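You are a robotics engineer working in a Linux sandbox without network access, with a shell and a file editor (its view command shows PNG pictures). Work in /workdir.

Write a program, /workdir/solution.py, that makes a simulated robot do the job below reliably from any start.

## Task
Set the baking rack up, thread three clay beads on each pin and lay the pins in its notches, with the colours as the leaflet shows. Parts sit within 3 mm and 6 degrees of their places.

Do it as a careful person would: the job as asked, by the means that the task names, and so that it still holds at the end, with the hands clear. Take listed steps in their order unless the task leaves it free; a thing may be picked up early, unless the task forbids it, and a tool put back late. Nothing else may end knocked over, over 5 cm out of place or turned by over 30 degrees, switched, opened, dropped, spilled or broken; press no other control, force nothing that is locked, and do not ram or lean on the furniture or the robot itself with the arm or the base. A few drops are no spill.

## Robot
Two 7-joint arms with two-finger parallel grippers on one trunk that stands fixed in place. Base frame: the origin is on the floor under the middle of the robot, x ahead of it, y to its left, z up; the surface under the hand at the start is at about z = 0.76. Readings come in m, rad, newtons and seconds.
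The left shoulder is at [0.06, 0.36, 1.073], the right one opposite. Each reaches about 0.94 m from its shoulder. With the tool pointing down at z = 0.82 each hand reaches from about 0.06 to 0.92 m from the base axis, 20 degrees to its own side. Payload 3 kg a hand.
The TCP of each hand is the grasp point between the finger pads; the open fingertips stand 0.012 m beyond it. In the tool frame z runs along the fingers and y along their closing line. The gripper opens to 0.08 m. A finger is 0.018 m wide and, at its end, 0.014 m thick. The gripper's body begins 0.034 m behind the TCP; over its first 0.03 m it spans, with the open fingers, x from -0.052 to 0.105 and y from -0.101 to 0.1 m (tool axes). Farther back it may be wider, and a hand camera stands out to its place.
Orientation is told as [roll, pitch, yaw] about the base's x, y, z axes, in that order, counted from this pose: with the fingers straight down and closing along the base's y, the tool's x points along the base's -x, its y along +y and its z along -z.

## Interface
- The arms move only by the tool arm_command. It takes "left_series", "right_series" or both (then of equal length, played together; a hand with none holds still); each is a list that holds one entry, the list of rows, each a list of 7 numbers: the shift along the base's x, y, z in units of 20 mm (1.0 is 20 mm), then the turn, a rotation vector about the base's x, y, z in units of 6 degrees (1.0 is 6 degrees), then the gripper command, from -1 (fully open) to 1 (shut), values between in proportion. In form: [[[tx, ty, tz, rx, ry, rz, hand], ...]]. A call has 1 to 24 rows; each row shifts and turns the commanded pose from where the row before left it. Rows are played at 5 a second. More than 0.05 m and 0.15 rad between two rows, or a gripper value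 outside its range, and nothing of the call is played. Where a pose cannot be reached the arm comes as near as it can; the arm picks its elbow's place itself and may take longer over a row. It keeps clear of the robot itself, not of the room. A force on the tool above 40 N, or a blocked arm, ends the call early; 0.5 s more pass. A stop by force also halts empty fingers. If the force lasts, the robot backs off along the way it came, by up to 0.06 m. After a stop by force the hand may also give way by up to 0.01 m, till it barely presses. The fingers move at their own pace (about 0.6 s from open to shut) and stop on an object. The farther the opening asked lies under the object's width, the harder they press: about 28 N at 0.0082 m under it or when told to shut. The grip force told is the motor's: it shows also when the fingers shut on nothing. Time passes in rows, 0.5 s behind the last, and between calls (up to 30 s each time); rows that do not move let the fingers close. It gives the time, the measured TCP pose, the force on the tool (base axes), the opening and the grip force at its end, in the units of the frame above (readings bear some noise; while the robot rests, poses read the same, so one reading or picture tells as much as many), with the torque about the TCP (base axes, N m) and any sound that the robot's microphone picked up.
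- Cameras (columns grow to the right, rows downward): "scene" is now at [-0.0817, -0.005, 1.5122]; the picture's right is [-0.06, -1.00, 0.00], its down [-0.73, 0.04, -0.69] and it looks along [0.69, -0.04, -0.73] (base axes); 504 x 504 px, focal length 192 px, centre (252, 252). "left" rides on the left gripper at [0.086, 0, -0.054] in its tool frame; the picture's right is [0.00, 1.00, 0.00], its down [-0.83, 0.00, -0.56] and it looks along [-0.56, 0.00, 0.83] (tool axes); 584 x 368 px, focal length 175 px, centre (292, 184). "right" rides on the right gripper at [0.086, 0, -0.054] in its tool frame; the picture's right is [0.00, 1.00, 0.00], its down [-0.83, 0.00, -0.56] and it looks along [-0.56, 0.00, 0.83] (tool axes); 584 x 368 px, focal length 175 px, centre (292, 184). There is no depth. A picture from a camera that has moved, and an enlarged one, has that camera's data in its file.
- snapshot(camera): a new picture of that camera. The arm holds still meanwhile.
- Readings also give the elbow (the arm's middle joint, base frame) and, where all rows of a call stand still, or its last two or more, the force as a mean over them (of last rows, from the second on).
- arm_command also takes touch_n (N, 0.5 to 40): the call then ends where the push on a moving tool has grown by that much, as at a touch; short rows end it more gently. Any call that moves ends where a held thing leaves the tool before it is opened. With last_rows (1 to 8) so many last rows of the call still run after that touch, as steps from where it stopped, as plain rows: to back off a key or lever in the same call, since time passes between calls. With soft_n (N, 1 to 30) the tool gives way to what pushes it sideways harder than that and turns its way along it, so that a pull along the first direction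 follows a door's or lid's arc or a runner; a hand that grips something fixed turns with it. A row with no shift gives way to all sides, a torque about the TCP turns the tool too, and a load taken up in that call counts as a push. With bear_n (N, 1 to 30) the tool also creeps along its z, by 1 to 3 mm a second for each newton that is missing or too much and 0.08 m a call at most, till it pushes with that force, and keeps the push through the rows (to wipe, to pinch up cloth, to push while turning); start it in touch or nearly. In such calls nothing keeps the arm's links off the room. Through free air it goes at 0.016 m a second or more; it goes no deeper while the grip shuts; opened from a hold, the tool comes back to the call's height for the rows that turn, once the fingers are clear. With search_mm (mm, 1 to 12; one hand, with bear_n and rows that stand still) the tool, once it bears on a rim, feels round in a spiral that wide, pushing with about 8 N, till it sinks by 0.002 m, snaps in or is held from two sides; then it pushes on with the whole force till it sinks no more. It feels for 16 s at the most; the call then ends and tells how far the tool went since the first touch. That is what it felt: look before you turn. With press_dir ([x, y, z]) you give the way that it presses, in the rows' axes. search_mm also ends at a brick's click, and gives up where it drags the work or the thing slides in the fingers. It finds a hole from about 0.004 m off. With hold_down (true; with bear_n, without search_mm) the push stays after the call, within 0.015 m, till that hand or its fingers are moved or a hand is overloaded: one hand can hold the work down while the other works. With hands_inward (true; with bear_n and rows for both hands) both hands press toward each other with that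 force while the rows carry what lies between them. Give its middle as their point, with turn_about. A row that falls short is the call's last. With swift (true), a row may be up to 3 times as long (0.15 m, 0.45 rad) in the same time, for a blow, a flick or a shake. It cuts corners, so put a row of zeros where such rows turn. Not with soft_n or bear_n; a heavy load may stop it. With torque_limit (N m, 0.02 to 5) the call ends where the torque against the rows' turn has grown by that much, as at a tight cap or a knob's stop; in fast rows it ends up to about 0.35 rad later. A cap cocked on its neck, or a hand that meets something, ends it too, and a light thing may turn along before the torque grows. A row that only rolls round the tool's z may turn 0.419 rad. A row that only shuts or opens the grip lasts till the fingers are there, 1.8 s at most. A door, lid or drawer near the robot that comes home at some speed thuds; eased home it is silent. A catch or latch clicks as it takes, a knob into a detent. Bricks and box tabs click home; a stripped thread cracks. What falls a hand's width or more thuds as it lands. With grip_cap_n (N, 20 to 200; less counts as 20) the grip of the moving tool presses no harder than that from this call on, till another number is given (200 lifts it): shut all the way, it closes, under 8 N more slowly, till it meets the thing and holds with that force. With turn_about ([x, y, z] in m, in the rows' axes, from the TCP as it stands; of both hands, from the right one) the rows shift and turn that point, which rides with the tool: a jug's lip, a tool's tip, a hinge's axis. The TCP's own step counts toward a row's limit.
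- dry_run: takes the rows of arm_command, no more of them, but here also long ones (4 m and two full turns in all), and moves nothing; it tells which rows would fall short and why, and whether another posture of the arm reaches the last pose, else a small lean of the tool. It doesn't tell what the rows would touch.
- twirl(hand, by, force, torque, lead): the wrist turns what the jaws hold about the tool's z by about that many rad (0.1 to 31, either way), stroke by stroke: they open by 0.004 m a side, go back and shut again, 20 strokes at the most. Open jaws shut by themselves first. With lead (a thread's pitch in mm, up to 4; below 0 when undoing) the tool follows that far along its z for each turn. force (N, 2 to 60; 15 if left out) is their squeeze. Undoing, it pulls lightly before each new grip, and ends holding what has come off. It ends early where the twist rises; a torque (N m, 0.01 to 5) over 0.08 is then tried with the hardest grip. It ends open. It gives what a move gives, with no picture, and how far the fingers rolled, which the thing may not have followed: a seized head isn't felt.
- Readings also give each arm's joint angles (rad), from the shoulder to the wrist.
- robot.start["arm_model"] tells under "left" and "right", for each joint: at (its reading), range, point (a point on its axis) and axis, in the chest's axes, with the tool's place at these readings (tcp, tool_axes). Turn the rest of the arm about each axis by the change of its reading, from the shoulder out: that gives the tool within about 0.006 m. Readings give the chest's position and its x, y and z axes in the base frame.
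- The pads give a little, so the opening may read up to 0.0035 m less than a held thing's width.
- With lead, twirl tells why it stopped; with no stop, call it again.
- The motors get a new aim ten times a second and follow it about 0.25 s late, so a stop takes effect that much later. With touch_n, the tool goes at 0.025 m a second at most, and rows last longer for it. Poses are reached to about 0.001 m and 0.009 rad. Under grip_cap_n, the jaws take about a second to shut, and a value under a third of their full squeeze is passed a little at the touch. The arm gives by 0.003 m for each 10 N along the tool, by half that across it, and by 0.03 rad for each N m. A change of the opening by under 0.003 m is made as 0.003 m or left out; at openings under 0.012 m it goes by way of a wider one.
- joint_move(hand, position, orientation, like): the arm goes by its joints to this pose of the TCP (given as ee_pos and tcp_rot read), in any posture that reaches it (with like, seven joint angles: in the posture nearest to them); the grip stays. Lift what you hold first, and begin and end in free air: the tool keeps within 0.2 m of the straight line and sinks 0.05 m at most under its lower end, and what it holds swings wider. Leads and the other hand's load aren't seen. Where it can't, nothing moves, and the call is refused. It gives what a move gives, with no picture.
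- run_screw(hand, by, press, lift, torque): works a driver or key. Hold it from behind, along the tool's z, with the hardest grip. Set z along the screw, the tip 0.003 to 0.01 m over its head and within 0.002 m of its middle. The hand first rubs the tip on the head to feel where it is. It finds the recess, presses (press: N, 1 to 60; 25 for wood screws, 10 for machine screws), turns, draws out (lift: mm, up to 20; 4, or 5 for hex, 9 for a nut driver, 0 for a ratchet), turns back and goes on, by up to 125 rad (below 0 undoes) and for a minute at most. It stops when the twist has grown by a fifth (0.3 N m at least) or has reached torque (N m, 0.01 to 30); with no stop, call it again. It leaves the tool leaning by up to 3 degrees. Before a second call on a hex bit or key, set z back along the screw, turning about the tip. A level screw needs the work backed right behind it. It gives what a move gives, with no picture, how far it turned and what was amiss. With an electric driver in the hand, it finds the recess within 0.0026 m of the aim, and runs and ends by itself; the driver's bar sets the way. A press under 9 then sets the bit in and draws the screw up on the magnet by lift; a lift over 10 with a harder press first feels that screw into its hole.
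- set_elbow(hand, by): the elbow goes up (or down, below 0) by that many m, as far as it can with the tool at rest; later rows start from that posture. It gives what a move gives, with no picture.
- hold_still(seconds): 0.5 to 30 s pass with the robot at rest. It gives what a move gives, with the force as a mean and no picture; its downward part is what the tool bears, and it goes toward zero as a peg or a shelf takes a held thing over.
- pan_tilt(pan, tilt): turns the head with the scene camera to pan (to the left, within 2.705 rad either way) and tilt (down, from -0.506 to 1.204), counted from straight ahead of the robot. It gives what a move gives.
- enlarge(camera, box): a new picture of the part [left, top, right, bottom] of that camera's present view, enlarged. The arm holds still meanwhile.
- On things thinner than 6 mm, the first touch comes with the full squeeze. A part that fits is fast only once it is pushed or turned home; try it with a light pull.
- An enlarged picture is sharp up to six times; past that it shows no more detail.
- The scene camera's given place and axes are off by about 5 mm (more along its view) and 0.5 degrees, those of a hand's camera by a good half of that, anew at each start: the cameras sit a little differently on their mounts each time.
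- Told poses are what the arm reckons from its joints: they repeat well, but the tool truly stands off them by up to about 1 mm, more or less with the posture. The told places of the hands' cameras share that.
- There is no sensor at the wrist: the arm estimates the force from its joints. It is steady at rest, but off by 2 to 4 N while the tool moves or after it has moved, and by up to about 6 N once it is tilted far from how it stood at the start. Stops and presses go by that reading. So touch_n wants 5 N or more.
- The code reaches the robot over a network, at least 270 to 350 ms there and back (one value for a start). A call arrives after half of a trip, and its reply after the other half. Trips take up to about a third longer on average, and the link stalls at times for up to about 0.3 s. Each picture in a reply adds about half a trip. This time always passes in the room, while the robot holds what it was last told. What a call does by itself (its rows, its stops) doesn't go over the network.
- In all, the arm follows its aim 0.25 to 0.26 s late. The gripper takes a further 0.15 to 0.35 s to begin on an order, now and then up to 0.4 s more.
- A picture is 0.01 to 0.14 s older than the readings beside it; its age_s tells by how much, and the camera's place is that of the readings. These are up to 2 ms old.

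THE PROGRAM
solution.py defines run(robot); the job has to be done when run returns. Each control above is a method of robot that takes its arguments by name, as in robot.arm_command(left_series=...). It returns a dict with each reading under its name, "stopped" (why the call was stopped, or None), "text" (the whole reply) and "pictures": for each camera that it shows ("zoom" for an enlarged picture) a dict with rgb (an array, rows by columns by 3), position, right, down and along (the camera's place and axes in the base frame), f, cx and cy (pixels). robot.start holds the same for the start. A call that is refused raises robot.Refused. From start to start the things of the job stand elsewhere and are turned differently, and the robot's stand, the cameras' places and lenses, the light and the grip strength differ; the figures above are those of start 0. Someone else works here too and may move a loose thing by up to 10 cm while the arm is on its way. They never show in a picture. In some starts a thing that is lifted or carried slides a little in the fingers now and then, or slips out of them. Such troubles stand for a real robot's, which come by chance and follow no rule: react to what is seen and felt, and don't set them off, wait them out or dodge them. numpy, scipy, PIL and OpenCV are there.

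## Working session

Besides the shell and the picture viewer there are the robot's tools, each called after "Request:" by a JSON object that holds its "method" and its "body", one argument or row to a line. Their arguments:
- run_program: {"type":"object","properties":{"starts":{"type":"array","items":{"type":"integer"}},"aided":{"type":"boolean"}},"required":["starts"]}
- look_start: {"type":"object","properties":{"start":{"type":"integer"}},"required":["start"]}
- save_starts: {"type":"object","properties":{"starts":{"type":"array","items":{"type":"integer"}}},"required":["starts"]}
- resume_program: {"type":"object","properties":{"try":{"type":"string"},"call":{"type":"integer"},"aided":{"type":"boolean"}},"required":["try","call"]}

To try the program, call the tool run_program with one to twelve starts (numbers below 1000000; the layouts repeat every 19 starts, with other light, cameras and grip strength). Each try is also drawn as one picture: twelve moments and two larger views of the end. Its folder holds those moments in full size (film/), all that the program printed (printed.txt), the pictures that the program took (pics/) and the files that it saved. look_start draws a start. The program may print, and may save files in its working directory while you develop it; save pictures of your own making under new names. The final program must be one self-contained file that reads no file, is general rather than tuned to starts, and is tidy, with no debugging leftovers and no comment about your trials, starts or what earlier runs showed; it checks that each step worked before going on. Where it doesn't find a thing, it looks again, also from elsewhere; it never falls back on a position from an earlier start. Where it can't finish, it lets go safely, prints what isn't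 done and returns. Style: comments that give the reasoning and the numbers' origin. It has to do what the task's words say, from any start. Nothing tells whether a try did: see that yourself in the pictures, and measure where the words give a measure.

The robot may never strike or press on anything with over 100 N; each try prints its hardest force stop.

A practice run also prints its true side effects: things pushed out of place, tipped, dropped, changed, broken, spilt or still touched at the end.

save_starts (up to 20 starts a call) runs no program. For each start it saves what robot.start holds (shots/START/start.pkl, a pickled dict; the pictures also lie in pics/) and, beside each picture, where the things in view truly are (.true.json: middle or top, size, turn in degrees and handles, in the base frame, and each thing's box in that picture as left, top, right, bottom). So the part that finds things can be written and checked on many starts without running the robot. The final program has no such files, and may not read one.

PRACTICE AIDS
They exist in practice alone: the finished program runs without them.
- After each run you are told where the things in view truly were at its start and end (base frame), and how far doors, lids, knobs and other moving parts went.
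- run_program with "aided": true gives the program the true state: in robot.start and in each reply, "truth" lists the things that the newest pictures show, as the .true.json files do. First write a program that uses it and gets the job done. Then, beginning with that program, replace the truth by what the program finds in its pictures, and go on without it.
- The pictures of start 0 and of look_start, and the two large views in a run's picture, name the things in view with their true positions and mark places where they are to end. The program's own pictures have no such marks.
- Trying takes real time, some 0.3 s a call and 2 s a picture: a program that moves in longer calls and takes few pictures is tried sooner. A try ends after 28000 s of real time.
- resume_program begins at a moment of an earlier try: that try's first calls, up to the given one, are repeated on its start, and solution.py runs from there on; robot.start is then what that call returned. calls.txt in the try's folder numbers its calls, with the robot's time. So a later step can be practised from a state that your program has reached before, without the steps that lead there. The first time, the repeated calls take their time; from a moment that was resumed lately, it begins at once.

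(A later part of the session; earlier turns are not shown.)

Request:
{"method": "run_program", "body": {
  "starts": [79,89,90,92,93,80,82,84],
  "aided": true
}}

```text
start 79: the program crashed; ended at 1548 s after 648 calls; force stops 0; side effects: none; picture: runs/033_start79/film.png
truly, at the start (base frame, m): notched rack side middle [0.884, 0.198, 0.797], turned -135.0 degrees; notched rack side middle [0.856, 0.17, 0.797], turned -135.0 degrees; bead pin middle [0.757, 0.163, 0.835], turned -135.0 degrees; clay bead middle [0.797, 0.171, 0.779], turned 51.0 degrees; clay bead middle [0.622, 0.05, 0.779], turned 28.0 degrees; clay bead middle [0.359, -0.135, 0.77], turned 168.0 degrees; bead pin middle [0.803, 0.117, 0.835], turned -135.0 degrees; clay bead middle [0.487, -0.237, 0.77], turned -97.0 degrees; clay bead middle [0.405, -0.013, 0.77], turned 55.0 degrees; clay bead middle [0.535, -0.073, 0.779], turned -9.0 degrees; bead pin middle [0.849, 0.071, 0.835], turned -135.0 degrees; clay bead middle [0.71, 0.129, 0.779], turned 24.0 degrees; clay bead middle [0.518, 0.101, 0.77], turned -168.0 degrees; clay bead middle [0.541, 0.036, 0.779], turned -5.0 degrees; baking rack base middle [0.721, 0.0, 0.776], turned -135.0 degrees; bead rack leaflet middle [0.867, -0.204, 0.893], turned -132.0 degrees
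truly, at the end (base frame, m): notched rack side middle [0.75, 0.026, 0.797], turned -135.0 degrees; notched rack side middle [0.695, -0.028, 0.797], turned -135.0 degrees; bead pin middle [0.757, 0.163, 0.835], turned -135.0 degrees; clay bead middle [0.797, 0.17, 0.779], turned 51.0 degrees; clay bead middle [0.622, 0.05, 0.779], turned 28.0 degrees; clay bead middle [0.359, -0.135, 0.77], turned 168.0 degrees; bead pin middle [0.803, 0.117, 0.835], turned -135.0 degrees; clay bead middle [0.487, -0.237, 0.77], turned -97.0 degrees; clay bead middle [0.405, -0.013, 0.77], turned 55.0 degrees; clay bead middle [0.535, -0.074, 0.779], turned -9.0 degrees; bead pin middle [0.849, 0.071, 0.835], turned -135.0 degrees; clay bead middle [0.71, 0.129, 0.779], turned 24.0 degrees; clay bead middle [0.518, 0.101, 0.77], turned -168.0 degrees; clay bead middle [0.541, 0.036, 0.779], turned -5.0 degrees
mounted 0 141.9
mounted 1 1532.4
Traceback (most recent call last):
  File "solution.py", line 2417, in run
    finally: _pk.dump(r.log,open('log.pkl','wb')); _pk.dump(_fits,open('fits.pkl','wb')); open('dbg.txt','w').write('\n'.join(_log)+'\n')
                                                   ~~~~~~~~^^^^^^^^^^^^^^^^^^^^^^^^^^^^^
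_pickle.PicklingError: Can't pickle <class '<run_path>.Search'>: import of module '<run_path>' failed

start 89: the program crashed; ended at 1611 s after 665 calls; force stops 0; side effects: none; picture: runs/033_start89/film.png
truly, at the start (base frame, m): notched rack side middle [0.884, 0.198, 0.797], turned -135.0 degrees; notched rack side middle [0.856, 0.17, 0.797], turned -135.0 degrees; bead pin middle [0.757, 0.163, 0.835], turned -135.0 degrees; clay bead middle [0.791, 0.079, 0.779], turned -135.0 degrees; clay bead middle [0.609, 0.056, 0.779], turned 86.0 degrees; clay bead middle [0.617, -0.163, 0.779], turned 57.0 degrees; bead pin middle [0.803, 0.117, 0.835], turned -135.0 degrees; clay bead middle [0.631, -0.042, 0.779], turned 135.0 degrees; clay bead middle [0.574, 0.174, 0.77], turned -154.0 degrees; clay bead middle [0.528, -0.097, 0.779], turned 168.0 degrees; bead pin middle [0.849, 0.071, 0.835], turned -135.0 degrees; clay bead middle [0.588, -0.235, 0.779], turned -62.0 degrees; clay bead middle [0.548, -0.152, 0.779], turned -85.0 degrees; clay bead middle [0.437, -0.034, 0.779], turned -172.0 degrees; bead rack leaflet middle [0.868, -0.192, 0.893], turned -135.0 degrees; bead board middle [0.693, 0.028, 0.775], turned -135.0 degrees
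truly, at the end (base frame, m): notched rack side middle [0.748, 0.027, 0.797], turned -135.0 degrees; notched rack side middle [0.694, -0.028, 0.797], turned -135.0 degrees; bead pin middle [0.757, 0.163, 0.835], turned -135.0 degrees; clay bead middle [0.794, 0.083, 0.779], turned -140.0 degrees; clay bead middle [0.609, 0.056, 0.779], turned 86.0 degrees; clay bead middle [0.617, -0.163, 0.779], turned 58.0 degrees; bead pin middle [0.803, 0.117, 0.835], turned -135.0 degrees; clay bead middle [0.631, -0.042, 0.779], turned 135.0 degrees; clay bead middle [0.574, 0.174, 0.77], turned -154.0 degrees; clay bead middle [0.528, -0.097, 0.779], turned 168.0 degrees; bead pin middle [0.849, 0.071, 0.835], turned -135.0 degrees; clay bead middle [0.588, -0.235, 0.779], turned -62.0 degrees; clay bead middle [0.548, -0.152, 0.779], turned -85.0 degrees; clay bead middle [0.437, -0.034, 0.779], turned -172.0 degrees
mounted 0 982.9
mounted 1 1601.7
Traceback (most recent call last):
  File "solution.py", line 2417, in run
    finally: _pk.dump(r.log,open('log.pkl','wb')); _pk.dump(_fits,open('fits.pkl','wb')); open('dbg.txt','w').write('\n'.join(_log)+'\n')
                                                   ~~~~~~~~^^^^^^^^^^^^^^^^^^^^^^^^^^^^^
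_pickle.PicklingError: Can't pickle <class '<run_path>.Search'>: import of module '<run_path>' failed

start 90: the program crashed; ended at 1962 s after 653 calls; force stops 0; side effects: none; picture: runs/033_start90/film.png
truly, at the start (base frame, m): notched rack side middle [0.884, 0.198, 0.797], turned -135.0 degrees; notched rack side middle [0.856, 0.17, 0.797], turned -135.0 degrees; bead pin middle [0.757, 0.163, 0.835], turned -135.0 degrees; clay bead middle [0.584, -0.031, 0.779], turned -99.0 degrees; clay bead middle [0.662, 0.119, 0.779], turned 61.0 degrees; clay bead middle [0.636, 0.153, 0.779], turned 48.0 degrees; bead pin middle [0.803, 0.117, 0.835], turned -135.0 degrees; clay bead middle [0.678, 0.17, 0.779], turned -17.0 degrees; clay bead middle [0.466, -0.228, 0.77], turned -7.0 degrees; clay bead middle [0.457, -0.115, 0.779], turned -146.0 degrees; bead pin middle [0.849, 0.071, 0.835], turned -135.0 degrees; clay bead middle [0.542, 0.032, 0.779], turned -120.0 degrees; clay bead middle [0.619, 0.048, 0.779], turned 180.0 degrees; clay bead middle [0.504, -0.278, 0.77], turned 95.0 degrees; baking rack base middle [0.721, 0.0, 0.776], turned -135.0 degrees; bead board middle [0.693, 0.028, 0.775], turned -135.0 degrees
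truly, at the end (base frame, m): notched rack side middle [0.861, 0.173, 0.806], turned -135.0 degrees; notched rack side middle [0.854, 0.168, 0.797], turned -135.0 degrees; bead pin middle [0.757, 0.163, 0.835], turned -135.0 degrees; clay bead middle [0.584, -0.031, 0.779], turned -99.0 degrees; clay bead middle [0.662, 0.119, 0.779], turned 61.0 degrees; clay bead middle [0.636, 0.154, 0.779], turned 48.0 degrees; bead pin middle [0.803, 0.117, 0.835], turned -135.0 degrees; clay bead middle [0.678, 0.17, 0.779], turned -17.0 degrees; clay bead middle [0.466, -0.228, 0.77], turned -7.0 degrees; clay bead middle [0.458, -0.115, 0.779], turned -146.0 degrees; bead pin middle [0.849, 0.071, 0.835], turned -135.0 degrees; clay bead middle [0.542, 0.032, 0.779], turned -120.0 degrees; clay bead middle [0.619, 0.048, 0.779], turned 180.0 degrees; clay bead middle [0.504, -0.278, 0.77], turned 95.0 degrees
FAILED 0 stuck
Traceback (most recent call last):
  File "solution.py", line 2417, in run
    finally: _pk.dump(r.log,open('log.pkl','wb')); _pk.dump(_fits,open('fits.pkl','wb')); open('dbg.txt','w').write('\n'.join(_log)+'\n')
                                                   ~~~~~~~~^^^^^^^^^^^^^^^^^^^^^^^^^^^^^
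_pickle.PicklingError: Can't pickle <class '<run_path>.Search'>: import of module '<run_path>' failed

start 92: the program crashed; ended at 395 s after 171 calls; force stops 0; side effects: none; picture: runs/033_start92/film.png
truly, at the start (base frame, m): notched rack side middle [0.884, 0.198, 0.797], turned -135.0 degrees; notched rack side middle [0.856, 0.17, 0.797], turned -135.0 degrees; bead pin middle [0.757, 0.163, 0.835], turned -135.0 degrees; clay bead middle [0.659, 0.185, 0.779], turned 115.0 degrees; clay bead middle [0.587, -0.011, 0.779], turned 37.0 degrees; clay bead middle [0.542, -0.037, 0.779], turned 60.0 degrees; bead pin middle [0.803, 0.117, 0.835], turned -135.0 degrees; clay bead middle [0.631, 0.052, 0.779], turned 36.0 degrees; clay bead middle [0.419, -0.141, 0.77], turned 58.0 degrees; clay bead middle [0.586, 0.097, 0.779], turned 122.0 degrees; bead pin middle [0.849, 0.071, 0.835], turned -135.0 degrees; clay bead middle [0.514, -0.135, 0.779], turned -5.0 degrees; clay bead middle [0.541, -0.32, 0.77], turned 120.0 degrees; clay bead middle [0.613, 0.152, 0.779], turned -22.0 degrees; baking rack base middle [0.721, 0.0, 0.776], turned -135.0 degrees; bead board middle [0.693, 0.028, 0.775], turned -135.0 degrees
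truly, at the end (base frame, m): notched rack side middle [0.827, 0.127, 0.788], turned -135.0 degrees; notched rack side middle [0.856, 0.17, 0.797], turned -135.0 degrees; bead pin middle [0.757, 0.163, 0.835], turned -135.0 degrees; clay bead middle [0.659, 0.185, 0.779], turned 115.0 degrees; clay bead middle [0.587, -0.011, 0.779], turned 37.0 degrees; clay bead middle [0.542, -0.037, 0.779], turned 60.0 degrees; bead pin middle [0.802, 0.117, 0.835], turned -136.0 degrees; clay bead middle [0.631, 0.052, 0.779], turned 36.0 degrees; clay bead middle [0.419, -0.141, 0.77], turned 58.0 degrees; clay bead middle [0.586, 0.097, 0.779], turned 122.0 degrees; bead pin middle [0.848, 0.071, 0.835], turned -135.0 degrees; clay bead middle [0.514, -0.135, 0.779], turned -5.0 degrees; clay bead middle [0.541, -0.32, 0.77], turned 120.0 degrees; clay bead middle [0.613, 0.152, 0.779], turned -22.0 degrees
FAILED 0 stuck
Traceback (most recent call last):
  File "solution.py", line 2417, in run
    finally: _pk.dump(r.log,open('log.pkl','wb')); _pk.dump(_fits,open('fits.pkl','wb')); open('dbg.txt','w').write('\n'.join(_log)+'\n')
                                                   ~~~~~~~~^^^^^^^^^^^^^^^^^^^^^^^^^^^^^
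_pickle.PicklingError: Can't pickle <class '<run_path>.Search'>: import of module '<run_path>' failed

start 93: the program crashed; ended at 1188 s after 558 calls; force stops 0; side effects: none; picture: runs/033_start93/film.png
truly, at the start (base frame, m): notched rack side middle [0.884, 0.198, 0.797], turned -135.0 degrees; notched rack side middle [0.856, 0.17, 0.797], turned -135.0 degrees; bead pin middle [0.757, 0.163, 0.835], turned -135.0 degrees; clay bead middle [0.612, 0.029, 0.779], turned -129.0 degrees; clay bead middle [0.636, -0.091, 0.779], turned 57.0 degrees; clay bead middle [0.525, -0.081, 0.779], turned 147.0 degrees; bead pin middle [0.803, 0.117, 0.835], turned -135.0 degrees; clay bead middle [0.595, -0.241, 0.779], turned 27.0 degrees; clay bead middle [0.481, 0.044, 0.77], turned 119.0 degrees; bead pin middle [0.849, 0.071, 0.835], turned -135.0 degrees; clay bead middle [0.583, 0.147, 0.77], turned 72.0 degrees; clay bead middle [0.461, -0.147, 0.779], turned 174.0 degrees; clay bead middle [0.523, -0.146, 0.779], turned -56.0 degrees; baking rack base middle [0.721, 0.0, 0.776], turned -135.0 degrees; bead board middle [0.693, 0.028, 0.775], turned -135.0 degrees; bead rack leaflet middle [0.938, -0.14, 0.893], turned -131.0 degrees
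truly, at the end (base frame, m): notched rack side middle [0.75, 0.028, 0.797], turned -135.0 degrees; notched rack side middle [0.696, -0.026, 0.797], turned 46.0 degrees; bead pin middle [0.757, 0.163, 0.835], turned -135.0 degrees; clay bead middle [0.612, 0.029, 0.779], turned -129.0 degrees; clay bead middle [0.636, -0.091, 0.779], turned 57.0 degrees; clay bead middle [0.526, -0.081, 0.779], turned 147.0 degrees; bead pin middle [0.803, 0.117, 0.835], turned -135.0 degrees; clay bead middle [0.481, 0.044, 0.77], turned 119.0 degrees; bead pin middle [0.849, 0.071, 0.835], turned -135.0 degrees; clay bead middle [0.583, 0.147, 0.77], turned 72.0 degrees
mounted 0 474.6
mounted 1 1177.5
Traceback (most recent call last):
  File "solution.py", line 2417, in run
    finally: _pk.dump(r.log,open('log.pkl','wb')); _pk.dump(_fits,open('fits.pkl','wb')); open('dbg.txt','w').write('\n'.join(_log)+'\n')
                                                   ~~~~~~~~^^^^^^^^^^^^^^^^^^^^^^^^^^^^^
_pickle.PicklingError: Can't pickle <class '<run_path>.Search'>: import of module '<run_path>' failed

start 80: the program crashed; ended at 341 s after 155 calls; force stops 0; side effects: none; picture: runs/033_start80/film.png
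truly, at the start (base frame, m): notched rack side middle [0.813, 0.127, 0.797], turned -135.0 degrees; notched rack side middle [0.785, 0.099, 0.797], turned -135.0 degrees; bead pin middle [0.686, 0.092, 0.835], turned -135.0 degrees; clay bead middle [0.528, -0.102, 0.779], turned 32.0 degrees; clay bead middle [0.558, -0.216, 0.779], turned -156.0 degrees; clay bead middle [0.481, -0.093, 0.779], turned 120.0 degrees; bead pin middle [0.732, 0.046, 0.835], turned -135.0 degrees; clay bead middle [0.455, -0.286, 0.779], turned 163.0 degrees; clay bead middle [0.451, -0.03, 0.779], turned 86.0 degrees; clay bead middle [0.479, -0.231, 0.779], turned 133.0 degrees; bead pin middle [0.778, 0.0, 0.835], turned -135.0 degrees; clay bead middle [0.339, -0.146, 0.779], turned 12.0 degrees; clay bead middle [0.504, -0.307, 0.779], turned 167.0 degrees; clay bead middle [0.472, 0.054, 0.77], turned -146.0 degrees; bead rack leaflet middle [0.833, -0.236, 0.893], turned -132.0 degrees; baking rack base middle [0.651, -0.071, 0.776], turned -135.0 degrees
truly, at the end (base frame, m): notched rack side middle [0.842, 0.16, 0.775], turned 45.0 degrees; notched rack side middle [0.785, 0.099, 0.797], turned -135.0 degrees; bead pin middle [0.686, 0.092, 0.835], turned -135.0 degrees; clay bead middle [0.528, -0.102, 0.779], turned 32.0 degrees; clay bead middle [0.558, -0.216, 0.779], turned -156.0 degrees; clay bead middle [0.481, -0.093, 0.779], turned 120.0 degrees; bead pin middle [0.732, 0.046, 0.835], turned -135.0 degrees; clay bead middle [0.479, -0.231, 0.779], turned 133.0 degrees; bead pin middle [0.778, 0.0, 0.835], turned -135.0 degrees; clay bead middle [0.504, -0.307, 0.779], turned 167.0 degrees; clay bead middle [0.472, 0.054, 0.77], turned -146.0 degrees
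FAILED 0 stuck
Traceback (most recent call last):
  File "solution.py", line 2417, in run
    finally: _pk.dump(r.log,open('log.pkl','wb')); _pk.dump(_fits,open('fits.pkl','wb')); open('dbg.txt','w').write('\n'.join(_log)+'\n')
                                                   ~~~~~~~~^^^^^^^^^^^^^^^^^^^^^^^^^^^^^
_pickle.PicklingError: Can't pickle <class '<run_path>.Search'>: import of module '<run_path>' failed

start 82: the program crashed; ended at 1509 s after 705 calls; force stops 1, the hardest at 40 N; side effects: none; picture: runs/033_start82/film.png
truly, at the start (base frame, m): notched rack side middle [0.635, 0.265, 0.797], turned -90.0 degrees; notched rack side middle [0.635, 0.225, 0.797], turned -90.0 degrees; bead pin middle [0.57, 0.15, 0.835], turned -90.0 degrees; clay bead middle [0.476, 0.161, 0.779], turned 31.0 degrees; clay bead middle [0.574, -0.258, 0.779], turned 33.0 degrees; clay bead middle [0.672, -0.231, 0.779], turned 146.0 degrees; bead pin middle [0.635, 0.15, 0.835], turned -90.0 degrees; clay bead middle [0.596, -0.168, 0.779], turned 29.0 degrees; clay bead middle [0.786, -0.236, 0.77], turned 87.0 degrees; clay bead middle [0.57, -0.112, 0.779], turned -110.0 degrees; bead pin middle [0.7, 0.15, 0.835], turned -90.0 degrees; clay bead middle [0.508, -0.014, 0.779], turned -55.0 degrees; clay bead middle [0.691, -0.326, 0.77], turned -26.0 degrees; clay bead middle [0.484, -0.084, 0.779], turned -111.0 degrees; baking rack base middle [0.66, 0.01, 0.776], turned -90.0 degrees; bead board middle [0.62, 0.01, 0.775], turned -90.0 degrees
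truly, at the end (base frame, m): notched rack side middle [0.66, 0.049, 0.797], turned -90.0 degrees; notched rack side middle [0.661, -0.028, 0.797], turned 90.0 degrees; bead pin middle [0.57, 0.15, 0.835], turned -90.0 degrees; clay bead middle [0.476, 0.161, 0.779], turned 31.0 degrees; clay bead middle [0.672, -0.231, 0.779], turned 146.0 degrees; bead pin middle [0.635, 0.15, 0.835], turned -90.0 degrees; clay bead middle [0.596, -0.168, 0.779], turned 29.0 degrees; clay bead middle [0.786, -0.236, 0.77], turned 87.0 degrees; clay bead middle [0.57, -0.112, 0.779], turned -110.0 degrees; bead pin middle [0.7, 0.15, 0.835], turned -90.0 degrees; clay bead middle [0.508, -0.014, 0.779], turned -55.0 degrees; clay bead middle [0.484, -0.084, 0.779], turned -111.0 degrees
mounted 0 957.4
mounted 1 1498.8
Traceback (most recent call last):
  File "solution.py", line 2417, in run
    finally: _pk.dump(r.log,open('log.pkl','wb')); _pk.dump(_fits,open('fits.pkl','wb')); open('dbg.txt','w').write('\n'.join(_log)+'\n')
                                                   ~~~~~~~~^^^^^^^^^^^^^^^^^^^^^^^^^^^^^
_pickle.PicklingError: Can't pickle <class '<run_path>.Search'>: import of module '<run_path>' failed

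start 84: the program crashed; ended at 1951 s after 740 calls; force stops 0; side effects: none; picture: runs/033_start84/film.png
truly, at the start (base frame, m): notched rack side middle [0.848, 0.163, 0.797], turned -135.0 degrees; notched rack side middle [0.82, 0.135, 0.797], turned -135.0 degrees; bead pin middle [0.721, 0.127, 0.835], turned -135.0 degrees; clay bead middle [0.361, -0.172, 0.77], turned -56.0 degrees; clay bead middle [0.466, -0.027, 0.779], turned -16.0 degrees; clay bead middle [0.57, 0.016, 0.779], turned -90.0 degrees; bead pin middle [0.767, 0.081, 0.835], turned -135.0 degrees; clay bead middle [0.472, -0.231, 0.779], turned -66.0 degrees; clay bead middle [0.601, 0.132, 0.779], turned 136.0 degrees; clay bead middle [0.535, -0.213, 0.779], turned -9.0 degrees; bead pin middle [0.813, 0.035, 0.835], turned -135.0 degrees; clay bead middle [0.53, -0.293, 0.779], turned 2.0 degrees; clay bead middle [0.49, 0.088, 0.77], turned 24.0 degrees; clay bead middle [0.52, -0.149, 0.779], turned 72.0 degrees; baking rack base middle [0.686, -0.035, 0.776], turned -135.0 degrees; bead board middle [0.658, -0.007, 0.775], turned -135.0 degrees
truly, at the end (base frame, m): notched rack side middle [0.713, -0.008, 0.797], turned -135.0 degrees; notched rack side middle [0.739, 0.175, 0.793], turned 47.0 degrees; bead pin middle [0.721, 0.127, 0.835], turned -135.0 degrees; clay bead middle [0.361, -0.172, 0.77], turned -56.0 degrees; clay bead middle [0.57, 0.016, 0.779], turned -90.0 degrees; bead pin middle [0.767, 0.081, 0.835], turned -135.0 degrees; clay bead middle [0.601, 0.132, 0.779], turned 136.0 degrees; clay bead middle [0.535, -0.213, 0.779], turned -9.0 degrees; bead pin middle [0.813, 0.036, 0.835], turned -135.0 degrees; clay bead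 middle [0.52, -0.149, 0.779], turned 72.0 degrees; kitchen scale tare button middle [0.48, -0.841, 0.929], slid to -0.0 (shut 0.0, open 0.002)
truly, parts that move: kitchen scale tare button slides from 0 (shut) to 2 (open) mm: -0 at the start, -0 to -0 on the way, -0 at the end
mounted 0 459.5
FAILED 1 stuck
Traceback (most recent call last):
  File "solution.py", line 2417, in run
    finally: _pk.dump(r.log,open('log.pkl','wb')); _pk.dump(_fits,open('fits.pkl','wb')); open('dbg.txt','w').write('\n'.join(_log)+'\n')
                                                   ~~~~~~~~^^^^^^^^^^^^^^^^^^^^^^^^^^^^^
_pickle.PicklingError: Can't pickle <class '<run_path>.Search'>: import of module '<run_path>' failed
```

```bash
cd /workdir; ls; wc -l src/*.py; cat mk.sh; cat rec.py; cat fitlib.py | head -60
```

```text
__pycache__
cal.pkl
cal2.pkl
dev.py
dump.pkl
ed.py
fitlib.py
fs.pkl
lg.sh
lib0.py
mk.sh
mk_fs.py
mont.py
p1.py
p2.py
p3.py
p4.py
p5.py
pic.py
pics
rec.py
runs
shots
sim.py
solution.py
spot_res.pkl
src
src_v1
src_v2
src_v3
start0
t1.py
t2.py
t_board.py
t_cal.py
t_cand.py
t_col.py
t_dump.py
t_end.py
t_fall.py
t_fall2.py
t_fall3.py
t_fall4.py
t_fing.py
t_fing2.py
t_fing3.py
t_fs.py
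t_ik.py
t_ins.py
t_judge.py
t_leaf.py
t_log.py
t_m.py
t_m2.py
t_m3.py
t_nom.py
t_plate.py
t_shape.py
t_show.py
t_spot.py
t_stop.py
t_survey.py
t_truth.py
t_up.py
t_why.py
tab.py
v
x_base.py
x_drag.py
x_drop.py
x_ins.py
x_jm.py
x_side.py
x_survey.py
x_thread.py
     7 src/0_dbg.py
   302 src/a_arm.py
   218 src/b_cam.py
    54 src/c_kit.py
   170 src/d_plan.py
    72 src/e_eye.py
   393 src/f_see.py
   430 src/g_job.py
   717 src/h_job.py
  2363 total
#!/bin/sh
cat src/[0a-h]_*.py "$@" rec.py > solution.py

import pickle as _pk, traceback as _tb
_job=run
class _Rec:
    def __init__(s,r):
        s._r=r; s.start=r.start; s.Refused=r.Refused; s.log=[]; s._add('start',{},r.start)
    def _add(s,name,kw,rep):
        o={k:v for k,v in rep.items() if k!='pictures'}
        o['pictures']={c:{k:v for k,v in p.items() if k!='rgb'} for c,p in rep.get('pictures',{}).items()}
        s.log.append((name,kw,o))
    def __getattr__(s,n):
        def f(**kw):
            rep=getattr(s._r,n)(**kw); s._add(n,kw,rep)
            if rep.get('stopped') and 'as was asked' not in rep['stopped']: dbg('STOP call',len(s.log)-1,rep['stopped'][:90])
            return rep
        return f
def run(robot):
    r=_Rec(robot)
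    try: _job(r)
    except Exception: dbg(_tb.format_exc()); print(_tb.format_exc()[-300:])
    finally: _pk.dump(r.log,open('log.pkl','wb')); _pk.dump(_fits,open('fits.pkl','wb')); open('dbg.txt','w').write('\n'.join(_log)+'\n')
_fits=[]; _vi={}
def _key(v): return (v.position.tobytes(),v.f,v.centre.tobytes())
_look=Eye.look
def _look2(s,*a,**k):
    v=_look(s,*a,**k); _vi[_key(v)]=(len(s.arm.robot.log)-1,s.grey); return v
Eye.look=_look2
def _enc(a):
    if isinstance(a,View): return ('V',_vi.get(_key(a)),tuple(a[1:]))
    if isinstance(a,(Plate,Skewer,Frame)): return (type(a).__name__,tuple(a))
    if isinstance(a,list): return [_enc(x) for x in a]
    return a
def _wrap(f):
    def g(*a,**k):
        r=f(*a,**k); _fits.append((f.__name__,[_enc(x) for x in a],k,_enc(r))); return r
    return g
fit_bead,fit_skewer,fit_side,fit_base,fit_board,fit_standing_pin=map(_wrap,(fit_bead,fit_skewer,fit_side,fit_base,fit_board,fit_standing_pin))
from dev import *
import dev
def fits_of(run,name=None):
    L=replay(run); F=pickle.load(open(run+'/fits.pkl','rb'))
    T={'Plate':Plate,'Skewer':Skewer,'Frame':Frame}
    def dec(a):
        if isinstance(a,tuple) and a and isinstance(a[0],str):
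            if a[0]=='V':
                if a[1] is None: return None
                i,grey=a[1]; return View(np.float32(rgb(L[i][3]['pictures']['zoom']))/grey,*a[2])
            if a[0] in T: return T[a[0]](*a[1])
        if isinstance(a,list): return [dec(x) for x in a]
        return a
    def call(a):
        v=a[0][-1] if isinstance(a[0],list) else a[0]
        return v[1][0] if v[1] else None
    for n,a,k,r in F:
        if name in (None,n): yield n,call(a),(lambda a=a:[dec(x) for x in a]),k,dec(r),L
```

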